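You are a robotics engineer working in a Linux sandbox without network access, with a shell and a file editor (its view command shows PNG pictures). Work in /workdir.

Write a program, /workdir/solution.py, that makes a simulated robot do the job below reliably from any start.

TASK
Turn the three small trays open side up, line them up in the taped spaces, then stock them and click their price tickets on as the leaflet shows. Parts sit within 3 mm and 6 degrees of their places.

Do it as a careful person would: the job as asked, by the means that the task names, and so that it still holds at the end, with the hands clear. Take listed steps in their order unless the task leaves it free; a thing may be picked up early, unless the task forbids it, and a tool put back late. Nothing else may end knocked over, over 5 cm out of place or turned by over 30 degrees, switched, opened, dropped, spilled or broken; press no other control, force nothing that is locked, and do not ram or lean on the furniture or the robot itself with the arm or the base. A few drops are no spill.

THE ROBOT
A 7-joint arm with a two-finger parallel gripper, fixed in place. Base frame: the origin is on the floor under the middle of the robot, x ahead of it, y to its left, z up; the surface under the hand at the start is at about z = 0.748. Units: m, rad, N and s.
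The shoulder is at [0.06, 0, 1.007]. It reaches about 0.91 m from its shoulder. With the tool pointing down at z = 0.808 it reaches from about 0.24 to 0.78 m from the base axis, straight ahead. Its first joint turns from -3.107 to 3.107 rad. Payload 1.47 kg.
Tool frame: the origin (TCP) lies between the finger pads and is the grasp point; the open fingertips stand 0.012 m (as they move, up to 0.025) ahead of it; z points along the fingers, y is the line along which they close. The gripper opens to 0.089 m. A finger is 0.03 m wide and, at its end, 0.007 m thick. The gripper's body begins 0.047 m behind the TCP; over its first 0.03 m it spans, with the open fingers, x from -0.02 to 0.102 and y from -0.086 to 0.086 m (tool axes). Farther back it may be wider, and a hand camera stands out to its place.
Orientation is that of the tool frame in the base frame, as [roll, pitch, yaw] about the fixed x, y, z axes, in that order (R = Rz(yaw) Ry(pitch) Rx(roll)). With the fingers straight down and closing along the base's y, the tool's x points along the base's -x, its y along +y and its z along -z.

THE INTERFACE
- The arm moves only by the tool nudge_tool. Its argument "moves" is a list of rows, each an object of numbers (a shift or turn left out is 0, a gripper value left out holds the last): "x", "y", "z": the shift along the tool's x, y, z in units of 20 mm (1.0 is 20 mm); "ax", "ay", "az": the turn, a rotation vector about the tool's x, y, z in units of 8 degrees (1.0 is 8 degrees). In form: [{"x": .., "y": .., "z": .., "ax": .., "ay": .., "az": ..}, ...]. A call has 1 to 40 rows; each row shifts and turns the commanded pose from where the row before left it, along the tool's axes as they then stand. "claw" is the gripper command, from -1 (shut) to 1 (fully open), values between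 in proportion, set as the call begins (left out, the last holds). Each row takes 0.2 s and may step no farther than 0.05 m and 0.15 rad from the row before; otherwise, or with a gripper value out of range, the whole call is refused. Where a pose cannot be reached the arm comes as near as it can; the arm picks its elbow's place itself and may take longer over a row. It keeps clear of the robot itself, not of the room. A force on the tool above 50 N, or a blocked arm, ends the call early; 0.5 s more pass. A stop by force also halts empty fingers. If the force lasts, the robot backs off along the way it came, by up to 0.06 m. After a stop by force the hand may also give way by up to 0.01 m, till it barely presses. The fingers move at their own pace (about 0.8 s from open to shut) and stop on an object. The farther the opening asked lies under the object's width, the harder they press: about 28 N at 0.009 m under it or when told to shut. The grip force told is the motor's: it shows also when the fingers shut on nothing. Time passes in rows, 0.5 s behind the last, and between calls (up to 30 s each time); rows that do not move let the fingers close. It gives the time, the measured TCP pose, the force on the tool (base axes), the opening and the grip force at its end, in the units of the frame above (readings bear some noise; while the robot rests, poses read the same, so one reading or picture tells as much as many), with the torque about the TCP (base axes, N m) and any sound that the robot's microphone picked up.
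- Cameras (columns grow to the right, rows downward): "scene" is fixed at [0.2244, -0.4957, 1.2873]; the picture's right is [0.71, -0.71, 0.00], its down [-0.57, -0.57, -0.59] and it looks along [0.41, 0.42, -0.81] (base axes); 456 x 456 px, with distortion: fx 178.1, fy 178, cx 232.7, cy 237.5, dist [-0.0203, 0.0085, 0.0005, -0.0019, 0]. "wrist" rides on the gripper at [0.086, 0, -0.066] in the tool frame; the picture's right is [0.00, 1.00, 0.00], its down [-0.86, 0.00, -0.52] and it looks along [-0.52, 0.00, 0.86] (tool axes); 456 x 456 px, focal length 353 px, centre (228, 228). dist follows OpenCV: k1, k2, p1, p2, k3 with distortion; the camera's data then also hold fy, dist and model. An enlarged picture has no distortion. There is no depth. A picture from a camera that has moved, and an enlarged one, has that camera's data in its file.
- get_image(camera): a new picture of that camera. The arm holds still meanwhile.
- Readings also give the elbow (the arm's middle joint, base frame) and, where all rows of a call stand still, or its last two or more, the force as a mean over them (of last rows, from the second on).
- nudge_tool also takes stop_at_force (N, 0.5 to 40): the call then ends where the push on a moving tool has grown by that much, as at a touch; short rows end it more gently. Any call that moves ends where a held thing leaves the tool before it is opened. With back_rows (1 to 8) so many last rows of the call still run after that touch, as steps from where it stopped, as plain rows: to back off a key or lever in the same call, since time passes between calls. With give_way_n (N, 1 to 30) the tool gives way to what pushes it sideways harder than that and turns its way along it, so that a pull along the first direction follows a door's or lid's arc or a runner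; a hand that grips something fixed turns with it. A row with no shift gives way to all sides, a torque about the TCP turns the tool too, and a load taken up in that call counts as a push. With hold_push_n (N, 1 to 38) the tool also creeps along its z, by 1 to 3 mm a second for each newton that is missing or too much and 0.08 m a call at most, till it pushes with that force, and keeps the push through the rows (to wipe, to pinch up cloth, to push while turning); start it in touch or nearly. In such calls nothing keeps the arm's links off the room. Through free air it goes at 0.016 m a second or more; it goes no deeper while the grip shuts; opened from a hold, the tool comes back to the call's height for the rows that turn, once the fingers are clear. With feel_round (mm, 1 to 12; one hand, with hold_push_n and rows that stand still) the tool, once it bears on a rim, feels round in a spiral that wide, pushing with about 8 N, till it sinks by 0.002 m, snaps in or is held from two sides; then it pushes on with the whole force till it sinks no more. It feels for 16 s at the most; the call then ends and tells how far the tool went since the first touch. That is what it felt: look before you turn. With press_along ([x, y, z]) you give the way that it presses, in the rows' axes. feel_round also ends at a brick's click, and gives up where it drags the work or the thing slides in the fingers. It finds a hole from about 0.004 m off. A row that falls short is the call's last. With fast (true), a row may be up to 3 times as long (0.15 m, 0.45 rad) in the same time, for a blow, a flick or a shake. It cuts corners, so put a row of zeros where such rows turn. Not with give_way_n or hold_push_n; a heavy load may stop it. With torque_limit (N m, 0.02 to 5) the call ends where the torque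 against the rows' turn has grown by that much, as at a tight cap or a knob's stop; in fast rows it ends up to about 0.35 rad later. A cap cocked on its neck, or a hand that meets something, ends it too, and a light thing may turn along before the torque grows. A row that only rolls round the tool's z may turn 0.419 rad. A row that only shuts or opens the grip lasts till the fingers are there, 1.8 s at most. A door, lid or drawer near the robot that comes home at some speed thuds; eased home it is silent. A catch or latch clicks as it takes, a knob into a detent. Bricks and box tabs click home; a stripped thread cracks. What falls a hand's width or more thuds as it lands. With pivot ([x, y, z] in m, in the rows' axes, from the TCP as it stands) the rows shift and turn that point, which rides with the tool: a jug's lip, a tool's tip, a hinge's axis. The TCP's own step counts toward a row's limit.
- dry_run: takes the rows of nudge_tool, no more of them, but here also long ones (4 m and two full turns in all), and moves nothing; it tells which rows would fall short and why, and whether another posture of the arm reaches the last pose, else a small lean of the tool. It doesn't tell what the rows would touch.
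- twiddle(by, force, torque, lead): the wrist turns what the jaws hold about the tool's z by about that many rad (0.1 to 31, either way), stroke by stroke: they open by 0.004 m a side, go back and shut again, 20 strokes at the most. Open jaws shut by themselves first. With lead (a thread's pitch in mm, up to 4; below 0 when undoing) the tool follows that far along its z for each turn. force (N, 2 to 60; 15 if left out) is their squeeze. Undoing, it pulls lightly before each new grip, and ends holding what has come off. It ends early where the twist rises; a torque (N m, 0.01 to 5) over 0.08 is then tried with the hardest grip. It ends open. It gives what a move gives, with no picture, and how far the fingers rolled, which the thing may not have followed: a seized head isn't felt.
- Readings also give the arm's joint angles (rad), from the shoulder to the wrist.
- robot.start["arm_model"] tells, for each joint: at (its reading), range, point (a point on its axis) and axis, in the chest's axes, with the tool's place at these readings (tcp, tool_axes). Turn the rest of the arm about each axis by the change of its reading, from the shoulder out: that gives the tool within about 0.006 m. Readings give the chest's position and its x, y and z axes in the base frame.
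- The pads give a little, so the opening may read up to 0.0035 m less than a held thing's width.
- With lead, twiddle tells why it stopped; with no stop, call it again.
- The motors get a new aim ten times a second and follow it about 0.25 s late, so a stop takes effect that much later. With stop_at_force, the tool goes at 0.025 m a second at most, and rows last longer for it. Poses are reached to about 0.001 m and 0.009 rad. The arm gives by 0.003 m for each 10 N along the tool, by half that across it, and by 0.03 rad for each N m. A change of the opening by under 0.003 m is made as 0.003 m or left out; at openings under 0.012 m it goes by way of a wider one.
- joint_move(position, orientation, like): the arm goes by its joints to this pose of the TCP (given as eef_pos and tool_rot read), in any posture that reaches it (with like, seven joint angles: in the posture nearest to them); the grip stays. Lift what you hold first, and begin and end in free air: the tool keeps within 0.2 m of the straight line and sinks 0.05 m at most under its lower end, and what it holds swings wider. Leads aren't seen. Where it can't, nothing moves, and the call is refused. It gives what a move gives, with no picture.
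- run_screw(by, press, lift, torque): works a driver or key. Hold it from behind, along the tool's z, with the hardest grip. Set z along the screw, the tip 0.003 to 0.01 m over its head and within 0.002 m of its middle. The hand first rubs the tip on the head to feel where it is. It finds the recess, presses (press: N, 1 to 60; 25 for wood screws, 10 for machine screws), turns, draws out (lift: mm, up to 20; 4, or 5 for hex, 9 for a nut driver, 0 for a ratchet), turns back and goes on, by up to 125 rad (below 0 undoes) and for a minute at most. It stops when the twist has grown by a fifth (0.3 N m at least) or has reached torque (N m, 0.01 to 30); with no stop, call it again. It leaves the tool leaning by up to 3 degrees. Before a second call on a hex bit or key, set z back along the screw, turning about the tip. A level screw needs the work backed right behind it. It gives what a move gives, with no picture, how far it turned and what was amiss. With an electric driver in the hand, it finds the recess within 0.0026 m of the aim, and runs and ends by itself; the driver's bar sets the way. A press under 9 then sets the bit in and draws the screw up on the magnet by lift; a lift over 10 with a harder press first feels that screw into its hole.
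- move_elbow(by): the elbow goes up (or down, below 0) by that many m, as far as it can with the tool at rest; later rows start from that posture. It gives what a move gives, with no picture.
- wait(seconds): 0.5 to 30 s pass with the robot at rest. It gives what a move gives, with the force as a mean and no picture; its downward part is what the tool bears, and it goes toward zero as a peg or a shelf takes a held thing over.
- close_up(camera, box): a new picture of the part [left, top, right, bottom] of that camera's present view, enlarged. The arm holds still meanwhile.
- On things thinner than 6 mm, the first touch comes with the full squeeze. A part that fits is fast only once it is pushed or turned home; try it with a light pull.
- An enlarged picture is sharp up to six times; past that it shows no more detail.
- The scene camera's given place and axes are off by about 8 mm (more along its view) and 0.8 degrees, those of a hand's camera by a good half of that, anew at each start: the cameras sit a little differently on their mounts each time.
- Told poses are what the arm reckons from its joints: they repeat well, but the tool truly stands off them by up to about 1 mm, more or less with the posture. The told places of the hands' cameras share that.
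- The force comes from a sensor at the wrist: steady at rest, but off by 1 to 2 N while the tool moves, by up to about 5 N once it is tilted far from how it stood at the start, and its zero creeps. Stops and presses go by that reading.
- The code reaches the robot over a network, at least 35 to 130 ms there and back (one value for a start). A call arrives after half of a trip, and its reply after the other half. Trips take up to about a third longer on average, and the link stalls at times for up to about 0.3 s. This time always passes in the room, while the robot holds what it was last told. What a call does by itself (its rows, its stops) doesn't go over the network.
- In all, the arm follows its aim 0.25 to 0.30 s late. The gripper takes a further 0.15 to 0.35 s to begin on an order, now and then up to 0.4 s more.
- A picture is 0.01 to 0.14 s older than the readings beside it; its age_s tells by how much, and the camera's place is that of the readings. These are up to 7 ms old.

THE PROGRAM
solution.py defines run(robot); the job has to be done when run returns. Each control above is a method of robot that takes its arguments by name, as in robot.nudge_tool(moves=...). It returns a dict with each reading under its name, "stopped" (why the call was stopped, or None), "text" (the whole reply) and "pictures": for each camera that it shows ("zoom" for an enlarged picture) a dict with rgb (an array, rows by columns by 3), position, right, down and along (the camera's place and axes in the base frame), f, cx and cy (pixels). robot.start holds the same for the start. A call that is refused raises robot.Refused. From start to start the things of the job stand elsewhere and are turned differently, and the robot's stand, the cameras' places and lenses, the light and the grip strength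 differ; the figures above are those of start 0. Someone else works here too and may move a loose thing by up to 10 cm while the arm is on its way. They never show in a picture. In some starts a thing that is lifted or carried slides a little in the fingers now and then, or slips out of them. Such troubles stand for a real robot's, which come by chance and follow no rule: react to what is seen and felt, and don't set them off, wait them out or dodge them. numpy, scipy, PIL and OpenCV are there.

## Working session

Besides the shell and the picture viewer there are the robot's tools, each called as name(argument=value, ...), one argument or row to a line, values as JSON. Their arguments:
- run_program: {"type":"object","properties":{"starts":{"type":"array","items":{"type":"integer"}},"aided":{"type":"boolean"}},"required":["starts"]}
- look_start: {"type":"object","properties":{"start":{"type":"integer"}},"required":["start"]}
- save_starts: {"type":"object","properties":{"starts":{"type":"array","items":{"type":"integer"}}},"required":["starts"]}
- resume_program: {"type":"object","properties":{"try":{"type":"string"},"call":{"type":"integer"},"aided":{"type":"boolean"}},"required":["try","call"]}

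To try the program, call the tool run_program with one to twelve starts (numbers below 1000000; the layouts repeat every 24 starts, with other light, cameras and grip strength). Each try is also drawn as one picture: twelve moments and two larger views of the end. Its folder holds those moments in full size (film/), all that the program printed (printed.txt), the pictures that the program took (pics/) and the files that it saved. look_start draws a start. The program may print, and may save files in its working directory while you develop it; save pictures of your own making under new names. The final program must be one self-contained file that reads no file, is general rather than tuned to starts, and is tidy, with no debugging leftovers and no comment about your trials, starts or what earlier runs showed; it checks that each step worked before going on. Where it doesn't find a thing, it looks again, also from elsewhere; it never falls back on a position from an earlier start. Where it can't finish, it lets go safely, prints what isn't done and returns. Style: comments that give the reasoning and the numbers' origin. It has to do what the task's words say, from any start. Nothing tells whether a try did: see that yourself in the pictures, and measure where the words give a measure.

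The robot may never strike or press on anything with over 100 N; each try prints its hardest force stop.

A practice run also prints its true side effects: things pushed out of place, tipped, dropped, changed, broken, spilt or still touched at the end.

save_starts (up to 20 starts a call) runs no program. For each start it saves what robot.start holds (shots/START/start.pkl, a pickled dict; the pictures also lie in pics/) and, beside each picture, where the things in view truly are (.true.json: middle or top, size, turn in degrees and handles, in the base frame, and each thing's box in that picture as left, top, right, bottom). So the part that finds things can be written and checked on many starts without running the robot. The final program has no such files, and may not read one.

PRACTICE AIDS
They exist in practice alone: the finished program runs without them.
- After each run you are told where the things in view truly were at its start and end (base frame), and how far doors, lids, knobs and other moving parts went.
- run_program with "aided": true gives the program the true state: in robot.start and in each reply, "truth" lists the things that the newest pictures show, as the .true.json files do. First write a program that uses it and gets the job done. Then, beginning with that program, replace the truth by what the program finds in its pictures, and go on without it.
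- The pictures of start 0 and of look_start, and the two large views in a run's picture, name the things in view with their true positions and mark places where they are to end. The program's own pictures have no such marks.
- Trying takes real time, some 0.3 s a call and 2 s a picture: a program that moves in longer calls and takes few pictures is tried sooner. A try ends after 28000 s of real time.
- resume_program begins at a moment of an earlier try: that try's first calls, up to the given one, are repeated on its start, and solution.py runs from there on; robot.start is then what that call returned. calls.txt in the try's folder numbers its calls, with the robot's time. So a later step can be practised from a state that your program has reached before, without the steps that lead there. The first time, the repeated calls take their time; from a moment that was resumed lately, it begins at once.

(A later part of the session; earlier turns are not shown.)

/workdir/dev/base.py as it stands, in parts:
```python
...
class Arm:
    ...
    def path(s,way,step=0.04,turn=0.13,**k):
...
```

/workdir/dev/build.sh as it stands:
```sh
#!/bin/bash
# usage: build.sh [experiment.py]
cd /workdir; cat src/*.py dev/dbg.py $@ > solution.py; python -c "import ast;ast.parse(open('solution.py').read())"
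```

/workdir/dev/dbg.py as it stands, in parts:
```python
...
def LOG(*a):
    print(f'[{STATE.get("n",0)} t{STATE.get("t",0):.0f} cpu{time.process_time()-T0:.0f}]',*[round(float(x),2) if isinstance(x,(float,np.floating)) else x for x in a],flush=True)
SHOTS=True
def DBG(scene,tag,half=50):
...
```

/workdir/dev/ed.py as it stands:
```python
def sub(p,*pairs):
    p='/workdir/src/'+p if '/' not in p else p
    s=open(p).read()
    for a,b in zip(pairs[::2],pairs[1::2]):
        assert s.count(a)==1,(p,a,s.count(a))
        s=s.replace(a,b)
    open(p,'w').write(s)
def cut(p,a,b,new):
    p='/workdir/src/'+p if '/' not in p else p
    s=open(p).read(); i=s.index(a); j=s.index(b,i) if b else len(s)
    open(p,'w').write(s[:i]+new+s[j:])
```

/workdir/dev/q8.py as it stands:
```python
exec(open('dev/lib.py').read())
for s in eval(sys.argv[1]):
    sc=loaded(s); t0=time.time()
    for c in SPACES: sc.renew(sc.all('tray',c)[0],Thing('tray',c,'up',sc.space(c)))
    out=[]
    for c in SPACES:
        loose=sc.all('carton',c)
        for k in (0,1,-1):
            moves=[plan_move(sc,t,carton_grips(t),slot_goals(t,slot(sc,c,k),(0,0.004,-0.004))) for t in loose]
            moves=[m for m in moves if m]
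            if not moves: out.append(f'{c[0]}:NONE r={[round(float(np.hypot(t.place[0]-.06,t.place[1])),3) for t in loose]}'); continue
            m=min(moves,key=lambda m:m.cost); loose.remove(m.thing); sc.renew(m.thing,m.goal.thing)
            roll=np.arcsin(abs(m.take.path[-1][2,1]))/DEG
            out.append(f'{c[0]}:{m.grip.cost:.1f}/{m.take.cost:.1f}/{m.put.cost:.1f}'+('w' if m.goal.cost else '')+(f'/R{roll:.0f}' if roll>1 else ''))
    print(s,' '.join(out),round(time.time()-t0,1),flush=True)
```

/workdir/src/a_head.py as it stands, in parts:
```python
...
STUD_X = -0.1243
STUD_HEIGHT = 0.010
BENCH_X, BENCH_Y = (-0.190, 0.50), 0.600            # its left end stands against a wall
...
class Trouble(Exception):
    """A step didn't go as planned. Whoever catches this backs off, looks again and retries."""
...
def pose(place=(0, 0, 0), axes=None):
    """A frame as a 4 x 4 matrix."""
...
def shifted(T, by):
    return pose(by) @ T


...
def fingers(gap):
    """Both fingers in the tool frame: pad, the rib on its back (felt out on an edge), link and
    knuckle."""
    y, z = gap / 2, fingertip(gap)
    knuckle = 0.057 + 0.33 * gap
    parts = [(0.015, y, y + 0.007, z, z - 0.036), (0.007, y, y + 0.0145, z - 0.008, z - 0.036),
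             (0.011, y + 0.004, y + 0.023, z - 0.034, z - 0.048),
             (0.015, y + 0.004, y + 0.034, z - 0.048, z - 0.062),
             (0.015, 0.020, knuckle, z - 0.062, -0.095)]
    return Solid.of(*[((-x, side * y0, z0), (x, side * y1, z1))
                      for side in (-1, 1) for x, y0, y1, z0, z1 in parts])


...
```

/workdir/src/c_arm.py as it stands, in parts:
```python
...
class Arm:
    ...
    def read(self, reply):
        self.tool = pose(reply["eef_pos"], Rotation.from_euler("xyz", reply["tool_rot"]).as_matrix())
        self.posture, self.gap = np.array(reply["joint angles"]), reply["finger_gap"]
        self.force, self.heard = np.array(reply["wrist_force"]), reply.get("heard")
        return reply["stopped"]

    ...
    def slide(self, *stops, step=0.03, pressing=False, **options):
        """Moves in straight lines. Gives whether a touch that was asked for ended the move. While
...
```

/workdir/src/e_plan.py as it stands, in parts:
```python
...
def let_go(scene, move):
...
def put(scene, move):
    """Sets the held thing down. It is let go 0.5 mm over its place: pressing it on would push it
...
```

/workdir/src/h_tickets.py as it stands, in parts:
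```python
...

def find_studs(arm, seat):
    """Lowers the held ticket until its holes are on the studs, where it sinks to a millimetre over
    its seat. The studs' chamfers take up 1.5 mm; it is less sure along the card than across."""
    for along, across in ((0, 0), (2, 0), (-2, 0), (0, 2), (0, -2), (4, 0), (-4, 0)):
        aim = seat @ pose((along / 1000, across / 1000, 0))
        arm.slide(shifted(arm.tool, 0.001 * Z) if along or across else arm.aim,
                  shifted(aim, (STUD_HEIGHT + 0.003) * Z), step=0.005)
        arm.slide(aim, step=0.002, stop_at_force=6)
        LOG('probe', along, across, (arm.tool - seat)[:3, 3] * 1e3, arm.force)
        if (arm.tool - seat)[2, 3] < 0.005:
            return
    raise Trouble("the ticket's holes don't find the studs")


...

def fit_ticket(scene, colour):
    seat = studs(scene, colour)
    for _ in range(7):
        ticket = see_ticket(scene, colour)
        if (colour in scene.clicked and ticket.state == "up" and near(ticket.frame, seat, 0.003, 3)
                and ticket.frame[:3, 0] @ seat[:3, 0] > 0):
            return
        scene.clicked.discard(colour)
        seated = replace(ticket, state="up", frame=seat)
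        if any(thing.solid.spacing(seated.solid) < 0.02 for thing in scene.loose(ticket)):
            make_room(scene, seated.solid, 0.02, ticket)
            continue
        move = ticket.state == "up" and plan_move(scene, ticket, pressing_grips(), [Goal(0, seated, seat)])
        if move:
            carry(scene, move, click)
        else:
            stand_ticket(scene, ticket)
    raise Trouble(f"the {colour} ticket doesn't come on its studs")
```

resume_program(
  try="039_start0",
  call=808,
)

```text
start 0: the program ran to its end; ended at 1223 s after 13 calls; force stops 0; side effects: none; picture: runs/040_start0/film.png
truly, at the start (base frame, m): 
truly, at the end (base frame, m): small basket tray middle [0.401, 0.132, 0.786], turned -90.0 degrees; small basket tray middle [0.4, -0.106, 0.786], turned -90.0 degrees; small basket tray middle [0.4, -0.342, 0.786], turned -90.0 degrees; dish bar pack middle [0.401, 0.132, 0.779], turned 0.0 degrees; dish bar pack middle [0.4, 0.074, 0.779], turned 0.0 degrees; dish bar pack middle [0.4, 0.191, 0.779], turned 0.0 degrees; scrub pad pack middle [0.4, -0.106, 0.786], turned 0.0 degrees; scrub pad pack middle [0.4, -0.047, 0.786], turned 0.0 degrees; scrub pad pack middle [0.4, -0.163, 0.786], turned -180.0 degrees; laundry bar pack middle [0.4, -0.401, 0.782], turned 180.0 degrees; laundry bar pack middle [0.399, -0.284, 0.782], turned -180.0 degrees; laundry bar pack middle [0.399, -0.343, 0.782], turned 0.0 degrees; price ticket middle [0.275, 0.133, 0.781], turned -90.0 degrees; price ticket middle [0.275, -0.343, 0.782], turned -91.0 degrees
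[1 t1213 cpu0] 1 [0.1 0.3 1. ] [ 0.4 -0.4  0.3] None
[2 t1214 cpu0] 2 [0.3 0.3 2.3] [ 0.2 -0.4  0.2] None
[3 t1214 cpu0] 3 [0.1 0.2 3.3] [ 0.3 -0.3  0.3] None
[4 t1215 cpu0] 4 [0.1 0.3 4.3] [ 0.4 -0.4  0.3] None
[5 t1216 cpu0] 5 [0.4 0.  5.3] [ 0.2 -0.4  0.3] None
[6 t1217 cpu0] 6 [0.  0.2 6.5] [ 0.3 -0.4  0.1] None
[7 t1218 cpu0] 7 [0.4 0.2 7.3] [ 0.3 -0.5 -0.1] None
[8 t1219 cpu0] 8 [0.4 0.4 8.5] [ 0.3 -0.5  0.1] None
[9 t1220 cpu0] 9 [0.4 0.1 9.6] [ 0.2 -0.5  0. ] None
[10 t1220 cpu0] 10 [0.4 0.2 9.6] [ 0.3 -0.4  0.1] None
[11 t1221 cpu0] 11 [ 0.2  0.1 10.4] [ 0.2 -0.3  0.1] None
[12 t1222 cpu0] 12 [ 0.4  0.  12.5] [ 0.3 -0.5  0.2] None
[13 t1223 cpu0] 13 [ 0.4  0.1 12.4] [ 0.3 -0.5  0.2] None
```

```bash
cd /workdir && sed -n 798,812p runs/039_start0/calls.txt;  sed -n 597,604p runs/039_start0/calls.txt; head -3 runs/039_start0/calls.txt
```

```text
798 1204.0 s nudge_tool
799 1204.9 s nudge_tool
800 1205.7 s nudge_tool
801 1206.5 s nudge_tool
802 1207.4 s nudge_tool
803 1208.2 s nudge_tool
804 1209.2 s nudge_tool
805 1210.5 s nudge_tool
806 1211.3 s nudge_tool
807 1211.4 s close_up
808 1212.9 s nudge_tool
809 1214.1 s nudge_tool
810 1215.6 s nudge_tool
811 1217.2 s nudge_tool
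812 1218.7 s joint_move
597 916.8 s nudge_tool
598 917.6 s nudge_tool
599 918.4 s nudge_tool
600 919.3 s nudge_tool
601 920.5 s nudge_tool
602 921.4 s nudge_tool
603 921.5 s close_up
604 922.7 s nudge_tool
1 1.9 s joint_move
2 3.9 s joint_move
3 4.0 s get_image
```

resume_program(
  try="032_start0",
  call=587,
)

```text
start 0: the program ran to its end; ended at 900 s after 13 calls; force stops 0; side effects: row ticket dish is still touched; picture: runs/041_start0/film.png
truly, at the start (base frame, m): 
truly, at the end (base frame, m): small basket tray middle [0.401, 0.132, 0.786], turned -90.0 degrees; small basket tray middle [0.4, -0.106, 0.786], turned -90.0 degrees; small basket tray middle [0.4, -0.342, 0.786], turned -90.0 degrees; dish bar pack middle [0.401, 0.132, 0.779], turned 0.0 degrees; dish bar pack middle [0.4, 0.074, 0.779], turned 0.0 degrees; dish bar pack middle [0.402, 0.19, 0.779], turned 0.0 degrees; scrub pad pack middle [0.4, -0.106, 0.786], turned 0.0 degrees; scrub pad pack middle [0.4, -0.047, 0.786], turned 0.0 degrees; scrub pad pack middle [0.4, -0.163, 0.786], turned -180.0 degrees; laundry bar pack middle [0.4, -0.401, 0.782], turned 180.0 degrees; laundry bar pack middle [0.399, -0.284, 0.782], turned -180.0 degrees; laundry bar pack middle [0.399, -0.343, 0.782], turned 0.0 degrees; price ticket middle [0.272, 0.131, 0.792], turned -90.0 degrees; price ticket middle [0.544, -0.409, 0.747], turned 94.0 degrees; price ticket middle [0.668, -0.372, 0.747], turned 29.0 degrees
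[1 t890 cpu0] 1 [0. 0. 0.] [ 6.2  2.3 -3.5] None
[2 t890 cpu0] 2 [-0.1  0.   0. ] [ 7.3  3.1 -6.5] None
[3 t891 cpu0] 3 [-0.1  0.   0. ] [ 8.5  3.9 -9.5] None
[4 t892 cpu0] 4 [-0.1  0.   0. ] [  9.6   4.6 -12.6] None
[5 t893 cpu0] 5 [-0.1 -0.1  0. ] [ 10.8   5.4 -15.6] None
[6 t894 cpu0] SOUND ['pop']
[6 t894 cpu0] 6 [-1.3 -0.7  6.3] [ 3.6 -0.7  0.7] pop
[7 t895 cpu0] 7 [-1.6 -1.2  6.8] [1.8 0.1 1. ] None
[8 t896 cpu0] 8 [-2.  -0.9  7.3] [ 3.1 -0.7  0.9] None
[9 t896 cpu0] 9 [-2.7 -1.9  7.8] [-0.1 -0.4  1.3] None
[10 t897 cpu0] 10 [-2.1 -1.   8.4] [ 0.1 -0.4  0.1] None
[11 t898 cpu0] 11 [-2.1 -1.2  9.8] [ 0.1 -0.4  0.1] None
[12 t899 cpu0] 12 [-2.2 -1.6 10.7] [ 0.1 -0.5 -0.2] None
[13 t900 cpu0] 13 [-2.4 -1.5 11.7] [ 0.2 -0.3  0. ] None
```

```bash
cd /workdir && python - <<'E'
exec(open('dev/ed.py').read())
sub('a_head.py','''(0.007, y, y + 0.0145, z - 0.008, z - 0.036),
             (0.011, y + 0.004, y + 0.023, z - 0.034, z - 0.048),''','''(0.007, y, y + 0.0145, z - 0.008, z - 0.040),
             (0.011, y + 0.004, y + 0.022, z - 0.039, z - 0.048),''')
cut('h_tickets.py','def find_studs','def fit_ticket','''def push_on(arm, seat, free):
    """Pushes the held ticket down, 4 N harder with each step, until it snaps (at about 22 N). The
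    aim yields to side forces, so the studs' chamfers lead it. Gives whether it is on the studs:
    there it sinks to 1.2 mm over its seat, while on top of them it stays at 7 mm."""
    for _ in range(20):
        push, entered = arm.force - free, (arm.tool - seat)[2, 3] < 0.0035
        LOG('press', (arm.tool - seat)[:3, 3] * 1e3, arm.force, arm.heard)
        if push[2] > (33 if entered else 10):
            break
        last = arm.heard == "snap"
        arm.slide(shifted(arm.aim, push * (1.2e-4, 1.2e-4, 0) - 0.0015 * Z), pressing=True)
        if last:
            break
    return entered


def click(scene, move):
    """Presses the held ticket on its studs, and tries it with a pull of 4 to 8 N (it comes off at
    17 N). Its place in the hand is less sure along the card than across."""
    arm, seat = scene.arm, move.put.path[-1]
    for along, across in ((0, 0), (2, 0), (-2, 0), (0, 2), (0, -2), (4, 0), (-4, 0)):
        above = shifted(seat @ pose((along / 1000, across / 1000, 0)), (STUD_HEIGHT + 0.003) * Z)
        arm.slide(above, step=0.015)
        free = arm.force
        arm.slide(shifted(above, -0.005 * Z), step=0.002, stop_at_force=8)
        if push_on(arm, seat, free):
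            break
        arm.slide(shifted(arm.tool, 0.003 * Z), pressing=True)
    else:
        raise Trouble(f"the {move.thing} doesn't find its studs")
    seated = arm.tool
    arm.slide(seated, shifted(seated, 0.003 * Z), step=0.005, pressing=True)
    LOG('pull', (seated - seat)[:3, 3] * 1e3, (arm.tool - seated)[:3, 3] * 1e3, arm.force, arm.heard)
    if (arm.tool - seated)[2, 3] > 0.001:
        raise Trouble(f"the {move.thing} hasn't clicked on")
    arm.slide(seated)
    let_go(scene, move)
    scene.clicked.add(move.thing.colour)


''')
sub('a_head.py','STUD_HEIGHT = 0.010','STUD_HEIGHT = 0.008')
E
python dev/q8.py "[0,2]"; sed -i 's/^SHOTS=True/SHOTS=False/' dev/dbg.py; dev/build.sh
```

```text
0 g:0.0/0.3/0.1 g:0.0/2.4/2.2w g:0.0/0.3/2.2w y:0.0/0.3/0.1 y:0.0/0.3/2.3 y:1.5/0.3/2.4 b:0.0/0.3/0.1 b:0.0/0.4/2.3 b:0.5/0.4/2.3 5.9
2 g:0.0/0.2/0.1 g:0.0/0.2/2.2w g:5.3/0.2/2.2w/R16 y:0.0/0.2/0.1 y:0.0/0.2/2.3 y:0.0/0.1/2.4 b:0.0/0.2/0.2 b:0.0/0.2/2.3 b:5.3/0.2/2.3/R16 4.8
```

run_program(
  starts=[1,2,3,4,5,6,7,8,9,10,11,12],
)

```text
start 1: the program ran to its end; ended at 1000 s after 685 calls; force stops 0; side effects: none; picture: runs/042_start1/film.png
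truly, at the start (base frame, m): 
truly, at the end (base frame, m): small basket tray middle [0.4, 0.233, 0.786], turned -90.0 degrees; small basket tray middle [0.4, -0.005, 0.786], turned -90.0 degrees; small basket tray middle [0.399, -0.242, 0.786], turned -90.0 degrees; dish bar pack middle [0.4, 0.291, 0.779], turned -180.0 degrees; dish bar pack middle [0.399, 0.232, 0.779], turned 0.0 degrees; dish bar pack middle [0.4, 0.174, 0.779], turned 0.0 degrees; scrub pad pack middle [0.399, -0.005, 0.786], turned 0.0 degrees; scrub pad pack middle [0.401, 0.053, 0.786], turned 0.0 degrees; scrub pad pack middle [0.4, -0.063, 0.786], turned -180.0 degrees; laundry bar pack middle [0.4, -0.301, 0.782], turned 180.0 degrees; laundry bar pack middle [0.4, -0.185, 0.782], turned -180.0 degrees; laundry bar pack middle [0.4, -0.243, 0.782], turned 0.0 degrees; price ticket middle [0.275, 0.233, 0.781], turned -90.0 degrees; price ticket middle [0.751, -0.355, 0.747], turned 21.0 degrees; price ticket middle [0.486, -0.511, 0.747], turned 62.0 degrees
0] shut tool [ 289.7 -516.7  774.9] err [-0.1 -0.   0.9] F [0.1 0.6 1.6] gap 4.2
[616 t919 cpu50] lifted tool [ 289.3 -516.2  858.5] err [-0.5  0.5 -0.5] F [ 0.8  0.  -1.3] gap 4.2
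[620 t927 cpu50] press [-0.   0.2  6.2] [ 0.7  0.5 -0.3] None
[621 t927 cpu50] press [0.2 0.5 5.3] [ 0.7  1.  -0.2] None
[622 t928 cpu50] press [-0.1  0.7  3.2] [ 0.6  0.8 -0.8] None
[623 t929 cpu50] press [0.1 0.7 1.8] [0.5 0.1 0.1] None
[624 t930 cpu50] press [0.3 0.9 1.7] [-0.3 -1.3  4.7] None
[625 t930 cpu50] press [0.4 0.9 1.7] [-1.2 -0.1  6.4] None
[626 t931 cpu50] press [0.4 1.1 1.6] [-0.6 -2.4 11. ] None
[627 t932 cpu50] press [0.4 1.2 1.6] [-1.2 -3.2 13.5] None
[628 t933 cpu50] press [0.2 1.3 1.7] [-2.7 -2.9 18.4] None
[629 t934 cpu51] press [0.2 1.3 1.7] [-3.8 -3.5 21. ] None
[630 t934 cpu51] SOUND ['snap']
[630 t934 cpu51] press [-0.2  1.1  0.8] [-2.6 -2.1 20. ] snap
[632 t936 cpu51] pull [-0.2  1.1  0.8] [0. 0. 0.] [ 3.   2.8 -8.4] None
[633 t937 cpu51] put tool [274.5 234.1 790.8] err [0. 0. 0.] F [ 0.8  0.  -0.6] gap 4.2
[638 t942 cpu51] REFUSED [ 0.8 -0.4  0.   2.7  0.   0.8 -0.8] [ 0.4 -1.4  0.6  3.1  0.9  0.9 -0.6]
[643 t948 cpu51] REFUSED [ 1.5 -0.8  0.1  3.  -0.5  1.1  1.4] [ 2.  -0.5  0.1  3.  -1.   1.3  2.3]
Trying to click the green ticket on: the arm fell short.
While backing off: the arm fell short
[645 t951 cpu51] STEP click the green ticket on
[650 t956 cpu51] REFUSED [ 1.6 -1.  -0.3  3.  -0.9  1.1  1.4] [ 2.1 -0.5 -0.   3.  -1.   1.4  2.4]
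Trying to click the green ticket on: the arm fell short.
While backing off: the arm fell short
[652 t959 cpu51] STEP click the green ticket on
[661 t970 cpu51] REFUSED [ 1.5 -0.5 -0.   2.9 -0.5  1.2  1.3] [ 2.1 -0.5 -0.   3.  -1.   1.4  2.4]
Trying to click the green ticket on: the arm fell short.
While backing off: the arm fell short
[663 t973 cpu51] STEP click the green ticket on
[672 t983 cpu52] REFUSED [ 1.5 -0.5 -0.   2.9 -0.5  1.2  1.3] [ 2.1 -0.5 -0.   3.  -1.   1.4  2.4]
Trying to click the green ticket on: the arm fell short.
While backing off: the arm fell short
[674 t986 cpu52] STEP click the green ticket on
[683 t997 cpu52] REFUSED [ 1.5 -0.5 -0.   2.9 -0.5  1.2  1.3] [ 2.1 -0.5 -0.   3.  -1.   1.4  2.4]
Trying to click the green ticket on: the arm fell short.
While backing off: the arm fell short
Not done: click the green ticket on; click the yellow ticket on; click the blue ticket on; check the green cartons and their tray; check the yellow cartons and their tray; check the blue cartons and their tray.

start 2: the program ran to its end; ended at 1057 s after 669 calls; force stops 0; side effects: none; picture: runs/042_start2/film.png
truly, at the start (base frame, m): 
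truly, at the end (base frame, m): small basket tray middle [0.4, 0.233, 0.786], turned -90.0 degrees; small basket tray middle [0.4, -0.004, 0.786], turned -90.0 degrees; small basket tray middle [0.399, -0.242, 0.786], turned -90.0 degrees; dish bar pack middle [0.4, 0.176, 0.779], turned 180.0 degrees; dish bar pack middle [0.4, 0.234, 0.779], turned 0.0 degrees; dish bar pack middle [0.4, 0.292, 0.779], turned 0.0 degrees; scrub pad pack middle [0.4, -0.004, 0.786], turned 0.0 degrees; scrub pad pack middle [0.401, -0.061, 0.786], turned -180.0 degrees; scrub pad pack middle [0.4, 0.055, 0.786], turned 180.0 degrees; laundry bar pack middle [0.606, 0.488, 0.763], turned -48.0 degrees; laundry bar pack middle [0.4, -0.241, 0.782], turned 0.0 degrees; laundry bar pack middle [0.595, 0.094, 0.763], turned -12.0 degrees; price ticket middle [0.628, -0.406, 0.747], turned 96.0 degrees; price ticket middle [0.457, -0.534, 0.747], turned -16.0 degrees; price ticket middle [0.713, -0.317, 0.747], turned -75.0 degrees
2  0.   0.5] F [ 0.   0.7 -2.8] gap 40.0
[606 t939 cpu63] STOPPED joint_move the held thing left the tool; the commanded pose is now the measured one
[606 t939 cpu63] SOUND ['thud']
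Trying to stock the blue cartons: the held thing left the tool; the commanded pose is now the measured one.
[610 t953 cpu63] STEP stock the blue cartons
[613 t956 cpu64] seen blue up [-1.  -0.1] 0.07 1.0
[613 t956 cpu64] stock blue [(array([0.3, 0.6]), 0.1, 1.0)]
[616 t961 cpu65] MOVE carton blue up -> up cost 8.12 grip 5.33 tilt 16.0 0.0 open 64.0 43.6 rooms 0.12 2.67 from [224.  507.5 -16. ] to [  -0.5 -180.     3. ]
[620 t967 cpu65] hover 0.95 1.0 0.85 [-0.1 -0.2] -0.18
[623 t974 cpu65] shut tool [620.9 501.3 789.5] err [-0.3  0.2 -0. ] F [ 0.4  0.8 -0.2] gap 45.2
[624 t975 cpu65] STOPPED nudge_tool stopped in row 4: the held thing left the tool; the commanded pose is now the measured one
Trying to stock the blue cartons: stopped in row 4: the held thing left the tool; the commanded pose is now the measured one.
[627 t980 cpu65] STEP stock the blue cartons
[631 t986 cpu65] seen blue up [-1.  -0.8] 0.21 1.0
[631 t986 cpu65] stock blue [(array([0.3, 0.4]), 0.0, 0.99)]
[636 t993 cpu66] MOVE carton blue up -> up cost 8.08 grip 5.33 tilt 16.0 0.0 open 64.0 43.6 rooms 0.14 2.6 from [236.8 520.3 -16. ] to [  -0.6 -180.4    3. ]
[640 t999 cpu66] hover 0.88 1.0 0.89 [0.  0.7] -0.28
[643 t1006 cpu66] shut tool [633.7 513.3 789.6] err [-0.4 -0.6  0.1] F [ 0.5  0.4 -0.1] gap 44.8
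[645 t1009 cpu66] lifted tool [616.5 498.3 870.7] err [-0.2  0.1 -0.5] F [ 0.6  0.2 -2.8] gap 43.2
Trying to stock the blue cartons: the blue carton has slipped.
[648 t1019 cpu66] STEP stock the blue cartons
[652 t1024 cpu67] seen blue up [-1.1  0.1] 0.04 1.0
[652 t1024 cpu67] stock blue [(array([0.2, 0.7]), 0.1, 0.99)]
[657 t1031 cpu68] MOVE carton blue up -> up cost 8.15 grip 5.33 tilt 16.0 0.0 open 64.0 43.6 rooms 0.12 2.7 from [221.7 506.3 -16. ] to [  -0.6 -180.     3. ]
[661 t1037 cpu68] hover 0.9 1.0 0.85 [-0.  -0.7] -0.1
[664 t1044 cpu68] shut tool [619.1 499.6 790.1] err [ 0.1 -0.3  0.6] F [0.6 0.5 1.8] gap 44.8
[666 t1047 cpu68] lifted tool [601.6 484.1 871. ] err [-0.  -0.1 -0.2] F [ 0.1  0.6 -2.6] gap 43.2
Trying to stock the blue cartons: the blue carton has slipped.
Not done: stock the blue cartons; click the green ticket on; click the yellow ticket on; click the blue ticket on; check the green cartons and their tray; check the yellow cartons and their tray; check the blue cartons and their tray.

start 3: the program ran to its end; ended at 1111 s after 731 calls; force stops 0; side effects: none; picture: runs/042_start3/film.png
truly, at the start (base frame, m): 
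truly, at the end (base frame, m): small basket tray middle [0.45, 0.184, 0.786], turned -90.0 degrees; small basket tray middle [0.451, -0.054, 0.786], turned -90.0 degrees; small basket tray middle [0.449, -0.293, 0.786], turned -90.0 degrees; dish bar pack middle [0.451, 0.184, 0.779], turned 0.0 degrees; dish bar pack middle [0.45, 0.242, 0.779], turned 0.0 degrees; dish bar pack middle [0.45, 0.126, 0.779], turned 0.0 degrees; scrub pad pack middle [0.451, -0.054, 0.786], turned 0.0 degrees; scrub pad pack middle [0.451, 0.004, 0.786], turned 0.0 degrees; scrub pad pack middle [0.451, -0.112, 0.786], turned 0.0 degrees; laundry bar pack middle [0.45, -0.35, 0.782], turned 0.0 degrees; laundry bar pack middle [0.45, -0.235, 0.782], turned 0.0 degrees; laundry bar pack middle [0.45, -0.292, 0.782], turned -180.0 degrees; price ticket middle [0.325, 0.183, 0.781], turned -90.0 degrees; price ticket middle [0.325, -0.293, 0.781], turned -90.0 degrees
ss [ 0.  -0.6  1.8] [-3.7  2.5 12.5] None
[682 t1045 cpu60] press [ 0.  -0.7  1.7] [-3.7  4.9 15.1] None
[683 t1046 cpu60] press [ 0.  -0.6  1.6] [-4.5  4.1 18.7] None
[684 t1047 cpu60] SOUND ['snap']
[684 t1047 cpu60] press [-0.4 -0.4  0.8] [-4.2  4.1 18.6] snap
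[686 t1049 cpu60] pull [-0.4 -0.3  0.8] [0. 0. 0.] [ 2.  -1.9 -7.2] None
[687 t1050 cpu60] put tool [ 325.4 -291.9  790.6] err [0. 0. 0.] F [ 0.4 -0.2 -3.2] gap 3.9
[699 t1064 cpu61] ticket blue up [0.993006993006993, 0.45686900958466453, 0.3736654804270463] [-125.1 -239.     0. ] -179.94 [-0.   0.3]
[699 t1064 cpu61] STEP check the green cartons and their tray
[701 t1067 cpu61] seen green up [0.4 0.3] 0.16 1.0
[701 t1067 cpu61] stock green [(array([0.3, 0.2]), 0.2, 1.0), (array([-0. , -0.1]), 0.2, 1.0), (array([-0.2,  0.3]), 0.2, 0.99)]
[701 t1067 cpu61] STEP check the yellow cartons and their tray
[703 t1069 cpu61] seen yellow up [ 1.3 -0.2] -0.2 1.0
[703 t1069 cpu61] stock yellow [(array([0. , 0.1]), 0.1, 1.0), (array([0.3, 0.1]), 0.1, 1.0), (array([0.9, 0.3]), 0.1, 1.0)]
[703 t1069 cpu61] STEP check the blue cartons and their tray
[705 t1072 cpu62] seen blue up [-0.5 -0.7] -0.09 1.0
[705 t1072 cpu62] stock blue [(array([-0.1,  0.8]), 0.1, 0.99), (array([ 0.4, -0.2]), 0.3, 0.99), (array([-1.3,  1. ]), 0.0, 0.98)]
[705 t1072 cpu62] MOVE carton blue up -> up cost 4.47 grip 0.0 tilt 0.0 0.0 open 43.6 43.6 rooms 2.35 2.12 from [  -1.6 -295.4    3. ] to [  -0.3 -296.4    3. ]
[708 t1076 cpu62] hover 0.89 1.0 0.54 [-0.  -0.7] -0.04
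[711 t1082 cpu62] shut tool [ 449.  -348.4  808.3] err [ 0.4  0.5 -0. ] F [ 0.1  0.9 -0.4] gap 40.2
[712 t1084 cpu62] put tool [ 449.9 -349.   808.2] err [ 0.   0.9 -0.6] F [ 0.1  0.6 -0.2] gap 40.2
[718 t1092 cpu63] seen blue up [-0.6 -0.7] -0.08 1.0
[718 t1092 cpu63] stock blue [(array([-0.2,  0.9]), 0.2, 1.0), (array([ 0.4, -0.1]), 0.2, 1.0), (array([-0.1,  1.6]), 0.1, 0.97)]
[718 t1092 cpu63] MOVE carton blue up -> up cost 4.76 grip 0.0 tilt 0.0 0.0 open 43.6 43.6 rooms 2.64 2.12 from [  -0.4 -294.7    3. ] to [  -0.4 -296.3    3. ]
[721 t1097 cpu64] hover 0.9 1.0 0.55 [ 0.1 -0.9] 0.0
[724 t1103 cpu64] shut tool [ 449.6 -347.9  808.6] err [-0.1  0.3  0.3] F [-0.2  1.  -0.1] gap 40.2
[725 t1104 cpu64] put tool [ 449.4 -349.2  808.6] err [-0.4  0.7 -0.2] F [-0.1  0.7 -0.4] gap 40.2
[731 t1111 cpu64] seen blue up [-0.3 -0.7] -0.09 1.0
[731 t1111 cpu64] stock blue [(array([-0.1,  0.8]), 0.2, 1.0), (array([ 0.6, -0.1]), 0.2, 0.99), (array([0.3, 1.2]), 0.2, 0.99)]
All done.

start 4: the program ran to its end; ended at 141 s after 93 calls; force stops 0; side effects: none; picture: runs/042_start4/film.png
truly, at the start (base frame, m): 
truly, at the end (base frame, m): 
[0 t0 cpu0] STEP find the plate
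[29 t40 cpu13] STEP look over the bench
[41 t65 cpu15] STEP slide the tray for the green cartons to where it is turned
[43 t69 cpu16] seen green down [-2.4 59.6] -4.87 0.93
[47 t75 cpu16] pressed 3.0 [ 0.1  0.1 -2.1] [ 0.2 -0.5  1.8]
[48 t76 cpu16] pressed 5.49 [ 1.3 -0.  -2.9] [-0.2 -1.8  4.9]
[49 t76 cpu16] pressed 7.05 [ 1.4 -0.1 -3.2] [ 0.4 -2.2  6.7]
[50 t78 cpu16] dragged [ 0.9  1.1 -5.3] [1.3 2.  4.1]
Trying to slide the tray for the green cartons to where it is turned: the tray of the green space isn't to be seen.
[58 t90 cpu19] STEP slide the tray for the green cartons to where it is turned
Trying to slide the tray for the green cartons to where it is turned: the tray of the green space isn't to be seen.
[65 t100 cpu22] STEP slide the tray for the green cartons to where it is turned
Trying to slide the tray for the green cartons to where it is turned: the tray of the green space isn't to be seen.
[72 t110 cpu25] STEP slide the tray for the green cartons to where it is turned
Trying to slide the tray for the green cartons to where it is turned: the tray of the green space isn't to be seen.
[79 t121 cpu28] STEP slide the tray for the green cartons to where it is turned
Trying to slide the tray for the green cartons to where it is turned: the tray of the green space isn't to be seen.
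[86 t131 cpu31] STEP slide the tray for the green cartons to where it is turned
Trying to slide the tray for the green cartons to where it is turned: the tray of the green space isn't to be seen.
Not done: slide the tray for the green cartons to where it is turned; slide the tray for the blue cartons to where it is turned; slide the tray for the yellow cartons to where it is turned; turn the tray for the yellow cartons; turn the tray for the green cartons; turn the tray for the blue cartons; line up the tray for the green cartons; line up the tray for the yellow cartons; line up the tray for the blue cartons; stock the green cartons; stock the yellow cartons; stock the blue cartons; click the green ticket on; click the yellow ticket on; click the blue ticket on; check the green cartons and their tray; check the yellow cartons and their tray; check the blue cartons and their tray.

start 5: the program ran to its end; ended at 532 s after 338 calls; force stops 0; side effects: none; picture: runs/042_start5/film.png
truly, at the start (base frame, m): 
truly, at the end (base frame, m): small basket tray middle [0.401, 0.085, 0.786], turned -90.0 degrees; small basket tray middle [0.4, -0.153, 0.786], turned -90.0 degrees; small basket tray middle [0.4, -0.392, 0.786], turned -90.0 degrees; dish bar pack middle [0.401, 0.085, 0.779], turned 0.0 degrees; dish bar pack middle [0.401, 0.142, 0.779], turned 0.0 degrees; dish bar pack middle [0.401, 0.026, 0.779], turned 0.0 degrees; scrub pad pack middle [0.4, -0.154, 0.786], turned 0.0 degrees; scrub pad pack middle [0.4, -0.095, 0.786], turned 0.0 degrees; scrub pad pack middle [0.621, -0.352, 0.767], turned -2.0 degrees; laundry bar pack middle [0.599, 0.327, 0.763], turned -157.0 degrees; laundry bar pack middle [0.693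, 0.239, 0.763], turned 97.0 degrees; laundry bar pack middle [0.591, 0.164, 0.763], turned 92.0 degrees; price ticket middle [0.565, -0.433, 0.747], turned 73.0 degrees; price ticket middle [0.639, -0.617, 0.747], turned 8.0 degrees; price ticket middle [0.667, -0.488, 0.747], turned 51.0 degrees
 tool [ 592.1 -202.3  800.2] err [0.4 0.4 0.6] F [-0.6  0.2  0.1] gap 37.5
[292 t457 cpu53] lifted tool [ 591.4 -202.3  884.2] err [-0.3  0.4 -0.4] F [-0.3  0.3 -1. ] gap 37.5
[296 t464 cpu53] put tool [ 399.1 -153.4  819.6] err [0.1 0.1 0.5] F [-0.5  0.5 -0.9] gap 37.5
[302 t471 cpu54] seen yellow up [-0.4  1.1] -0.3 0.86
[302 t471 cpu54] stock yellow [(array([-0. , -0.3]), 1.8, 0.66)]
[304 t475 cpu55] MOVE carton yellow up -> up cost 2.31 grip 0.0 tilt 0.0 0.0 open 53.0 43.6 rooms 0.1 2.21 from [ 203.5 -125.   -16. ] to [-0.1 58.5  3. ]
[307 t478 cpu55] hover 0.86 1.0 0.84 [-0.7 -0.3] 0.1
[310 t485 cpu56] shut tool [ 602.7 -278.5  799.6] err [ 0.1 -0.   0. ] F [-0.6  0.3 -0.3] gap 39.2
[312 t488 cpu56] lifted tool [ 602.8 -278.3  884.6] err [0.2 0.2 0. ] F [-0.4  0.7 -0.7] gap 38.9
[316 t496 cpu56] put tool [399.3 -94.6 819.5] err [0.1 0.2 0.4] F [-0.5  0.6 -0.4] gap 38.9
[322 t503 cpu57] seen yellow up [-0.7  0.5] -0.36 0.79
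[322 t503 cpu57] stock yellow [(array([ 0.2, -0.1]), 0.2, 0.99)]
Trying to stock the yellow cartons: there is no room for the hand.
[323 t507 cpu58] STEP stock the yellow cartons
[325 t508 cpu58] seen yellow up [-0.4  1. ] -0.33 0.91
[325 t508 cpu58] stock yellow [(array([ 0.3, -0.1]), 0.3, 0.99)]
Trying to stock the yellow cartons: there is no room for the hand.
[326 t512 cpu58] STEP stock the yellow cartons
[328 t513 cpu59] seen yellow up [-0.2  1. ] -0.25 0.91
[328 t513 cpu59] stock yellow [(array([ 0.3, -0.2]), 0.2, 1.0)]
Trying to stock the yellow cartons: there is no room for the hand.
[329 t516 cpu59] STEP stock the yellow cartons
[331 t518 cpu60] seen yellow up [0.1 0.9] -0.23 0.92
[331 t518 cpu60] stock yellow [(array([ 0.5, -0.2]), 0.2, 0.99)]
Trying to stock the yellow cartons: there is no room for the hand.
[332 t521 cpu60] STEP stock the yellow cartons
[334 t522 cpu62] seen yellow up [-0.2  0.4] -0.43 0.77
[334 t522 cpu62] stock yellow [(array([ 0.5, -0.1]), 0.2, 1.0)]
Trying to stock the yellow cartons: there is no room for the hand.
[335 t527 cpu62] STEP stock the yellow cartons
[337 t528 cpu63] seen yellow up [-0.1  0.9] -0.31 0.9
[337 t528 cpu63] stock yellow [(array([ 0.4, -0.1]), 0.2, 0.99)]
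Trying to stock the yellow cartons: there is no room for the hand.
Not done: stock the yellow cartons; stock the blue cartons; click the green ticket on; click the yellow ticket on; click the blue ticket on; check the green cartons and their tray; check the yellow cartons and their tray; check the blue cartons and their tray.

start 6: the program ran to its end; ended at 902 s after 586 calls; force stops 0; side effects: none; picture: runs/042_start6/film.png
truly, at the start (base frame, m): 
truly, at the end (base frame, m): small basket tray middle [0.401, 0.233, 0.786], turned -90.0 degrees; small basket tray middle [0.4, -0.003, 0.786], turned -90.0 degrees; small basket tray middle [0.401, -0.242, 0.786], turned -90.0 degrees; dish bar pack middle [0.401, 0.234, 0.779], turned 0.0 degrees; dish bar pack middle [0.401, 0.292, 0.779], turned 0.0 degrees; dish bar pack middle [0.401, 0.175, 0.779], turned 0.0 degrees; scrub pad pack middle [0.401, -0.004, 0.786], turned 0.0 degrees; scrub pad pack middle [0.401, 0.054, 0.786], turned 0.0 degrees; scrub pad pack middle [0.401, -0.062, 0.786], turned 0.0 degrees; laundry bar pack middle [0.401, -0.184, 0.782], turned 0.0 degrees; laundry bar pack middle [0.4, -0.243, 0.782], turned -1.0 degrees; laundry bar pack middle [0.401, -0.3, 0.782], turned 180.0 degrees; price ticket middle [0.275, 0.233, 0.781], turned -90.0 degrees; price ticket middle [0.635, -0.461, 0.747], turned -25.0 degrees; price ticket middle [0.625, -0.322, 0.747], turned 94.0 degrees
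9  5.8] [-2.2  0.   3.9] None
[508 t807 cpu51] press [-1.  -1.3  2.6] [-1.9  1.8  0.3] None
[509 t808 cpu51] press [-1.1 -1.2  1.6] [-2.5  2.2  0.3] None
[510 t808 cpu51] press [-1.2 -1.   1.4] [-2.4 -0.5  6. ] None
[511 t809 cpu51] press [-1.2 -1.   1.4] [-1.8  0.   7.5] None
[512 t810 cpu51] press [-1.2 -0.9  1.3] [-2.5 -0.7 10. ] None
[513 t811 cpu51] press [-1.1 -0.8  1.3] [-4.  -2.3 15.5] None
[514 t812 cpu51] press [-1.2 -0.7  1.2] [-3.7 -1.8 17. ] None
[515 t813 cpu51] press [-1.1 -0.5  1.1] [-3.2 -4.9 22.3] None
[516 t814 cpu51] SOUND ['snap']
[516 t814 cpu51] press [-1.8 -0.9  0.1] [-5.1 -2.8 23. ] snap
[518 t816 cpu51] pull [-1.8 -0.9  0.1] [0.  0.  0.1] [ 1.3  1.9 -5.2] None
[519 t816 cpu51] put tool [275.  232.8 790.5] err [0.  0.  0.1] F [ 0.1 -0.3 -0.5] gap 4.0
[524 t822 cpu51] REFUSED [ 0.7 -0.4  0.1  2.7  0.   0.8 -0.8] [ 0.4 -1.4  0.6  3.1  0.9  0.9 -0.6]
[529 t828 cpu51] REFUSED [ 1.5 -0.8  0.1  3.  -0.5  1.1  1.4] [ 2.  -0.5  0.1  3.  -1.   1.3  2.3]
Trying to click the green ticket on: the arm fell short.
While backing off: the arm fell short
[531 t831 cpu51] STEP click the green ticket on
[540 t842 cpu51] REFUSED [ 1.5 -0.5 -0.   2.9 -0.5  1.2  1.3] [ 2.  -0.5 -0.   3.  -1.   1.4  2.4]
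Trying to click the green ticket on: the arm fell short.
While backing off: the arm fell short
[542 t845 cpu51] STEP click the green ticket on
[551 t856 cpu52] REFUSED [ 1.5 -0.5 -0.   2.9 -0.5  1.2  1.3] [ 2.  -0.5 -0.   3.  -1.   1.4  2.4]
Trying to click the green ticket on: the arm fell short.
While backing off: the arm fell short
[553 t859 cpu52] STEP click the green ticket on
[562 t870 cpu52] REFUSED [ 1.5 -0.5 -0.   2.9 -0.5  1.2  1.3] [ 2.  -0.5 -0.   3.  -1.   1.4  2.4]
Trying to click the green ticket on: the arm fell short.
While backing off: the arm fell short
[564 t874 cpu52] STEP click the green ticket on
[573 t885 cpu53] REFUSED [ 1.5 -0.5 -0.   2.9 -0.5  1.2  1.3] [ 2.  -0.5 -0.   3.  -1.   1.4  2.4]
Trying to click the green ticket on: the arm fell short.
While backing off: the arm fell short
[575 t888 cpu53] STEP click the green ticket on
[584 t899 cpu53] REFUSED [ 1.5 -0.5 -0.   2.9 -0.5  1.2  1.3] [ 2.  -0.5 -0.   3.  -1.   1.4  2.4]
Trying to click the green ticket on: the arm fell short.
While backing off: the arm fell short
Not done: click the green ticket on; click the yellow ticket on; click the blue ticket on; check the green cartons and their tray; check the yellow cartons and their tray; check the blue cartons and their tray.

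start 7: the program ran to its end; ended at 1037 s after 663 calls; force stops 0; side effects: none; picture: runs/042_start7/film.png
truly, at the start (base frame, m): 
truly, at the end (base frame, m): small basket tray middle [0.45, 0.133, 0.786], turned -90.0 degrees; small basket tray middle [0.45, -0.105, 0.786], turned -90.0 degrees; small basket tray middle [0.45, -0.343, 0.786], turned -90.0 degrees; dish bar pack middle [0.45, 0.191, 0.779], turned 0.0 degrees; dish bar pack middle [0.45, 0.075, 0.779], turned 0.0 degrees; dish bar pack middle [0.451, 0.133, 0.779], turned 0.0 degrees; scrub pad pack middle [0.45, -0.104, 0.786], turned 0.0 degrees; scrub pad pack middle [0.45, -0.047, 0.786], turned 0.0 degrees; scrub pad pack middle [0.449, -0.162, 0.786], turned 0.0 degrees; laundry bar pack middle [0.45, -0.401, 0.782], turned -180.0 degrees; laundry bar pack middle [0.45, -0.285, 0.782], turned -180.0 degrees; laundry bar pack middle [0.45, -0.342, 0.782], turned 0.0 degrees; price ticket middle [0.325, -0.105, 0.781], turned -90.0 degrees; price ticket middle [0.325, -0.343, 0.781], turned -90.0 degrees
-0.9] F [-0.4 -0.1  0. ] gap 69.9
[606 t962 cpu54] put tool [ 321.4 -614.6  766.4] err [-0.2  0.1  1.2] F [-0.4 -0.2  0.3] gap 69.9
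[616 t975 cpu54] ticket blue up [0.9963503649635036, 0.3864406779661017, 0.5604026845637584] [-110.7 -509.8  -16. ] 0.06 [-0.   0.1]
[616 t975 cpu54] MOVE ticket blue up -> up cost 2.45 grip 0 tilt 0.0 0.0 open 28.0 28.0 rooms 1.22 1.23 from [-110.7 -509.8  -16. ] to [-124.3 -238.     0. ]
[620 t980 cpu54] hover 1.0 1.0 0.95 [ 0.4 -0.2] 0.1
[623 t987 cpu54] shut tool [ 339.2 -614.5  774.3] err [-0.   0.   0.1] F [-0.2 -0.1  0.1] gap 4.1
[625 t990 cpu54] lifted tool [ 339.  -614.1  858.7] err [-0.2  0.4 -0.5] F [-0.3 -0.4 -0.5] gap 4.1
[630 t999 cpu54] press [0.1 0.1 5.7] [-0.2 -0.3 -0.2] None
[631 t1000 cpu54] press [-0.1  0.3  4.8] [-0.4 -0.1  0.1] None
[632 t1001 cpu54] press [-0.3 -0.   3.4] [-0.3 -0.5  0.1] None
[633 t1002 cpu54] press [-0.3 -0.   1.8] [-0.3 -0.4  0. ] None
[634 t1002 cpu54] press [-0.2 -0.2  1.3] [-0.7  0.5  2.8] None
[635 t1003 cpu54] press [-0.2 -0.4  1.3] [-1.8  1.8  7.4] None
[636 t1004 cpu54] press [-0.2 -0.6  1.3] [-2.6  2.9  9.2] None
[637 t1005 cpu54] press [-0.2 -0.6  1.3] [-2.2  3.2 12.7] None
[638 t1006 cpu54] press [-0.2 -0.8  1.2] [-2.7  4.2 15.1] None
[639 t1007 cpu54] press [-0.2 -0.7  1.2] [-3.7  3.8 18.5] None
[640 t1008 cpu54] press [-0.3 -0.6  1.1] [-3.2  3.5 19.4] None
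[641 t1009 cpu55] SOUND ['snap']
[641 t1009 cpu55] press [-0.6 -0.5  0.1] [-3.4  4.  20.4] snap
[643 t1011 cpu55] pull [-0.6 -0.4  0.1] [ 0.1 -0.1  0. ] [ 1.8 -2.8 -6.3] None
[644 t1012 cpu55] put tool [ 325.1 -343.2  790.3] err [ 0.1 -0.1  0. ] F [-0.3  0.2  0.1] gap 4.1
[657 t1030 cpu55] ticket blue up [1.0, 0.5268456375838926, 0.44360902255639095] [-124.9 -238.1    0. ] 179.74 [ 0.  -0.2]
[657 t1030 cpu55] STEP check the green cartons and their tray
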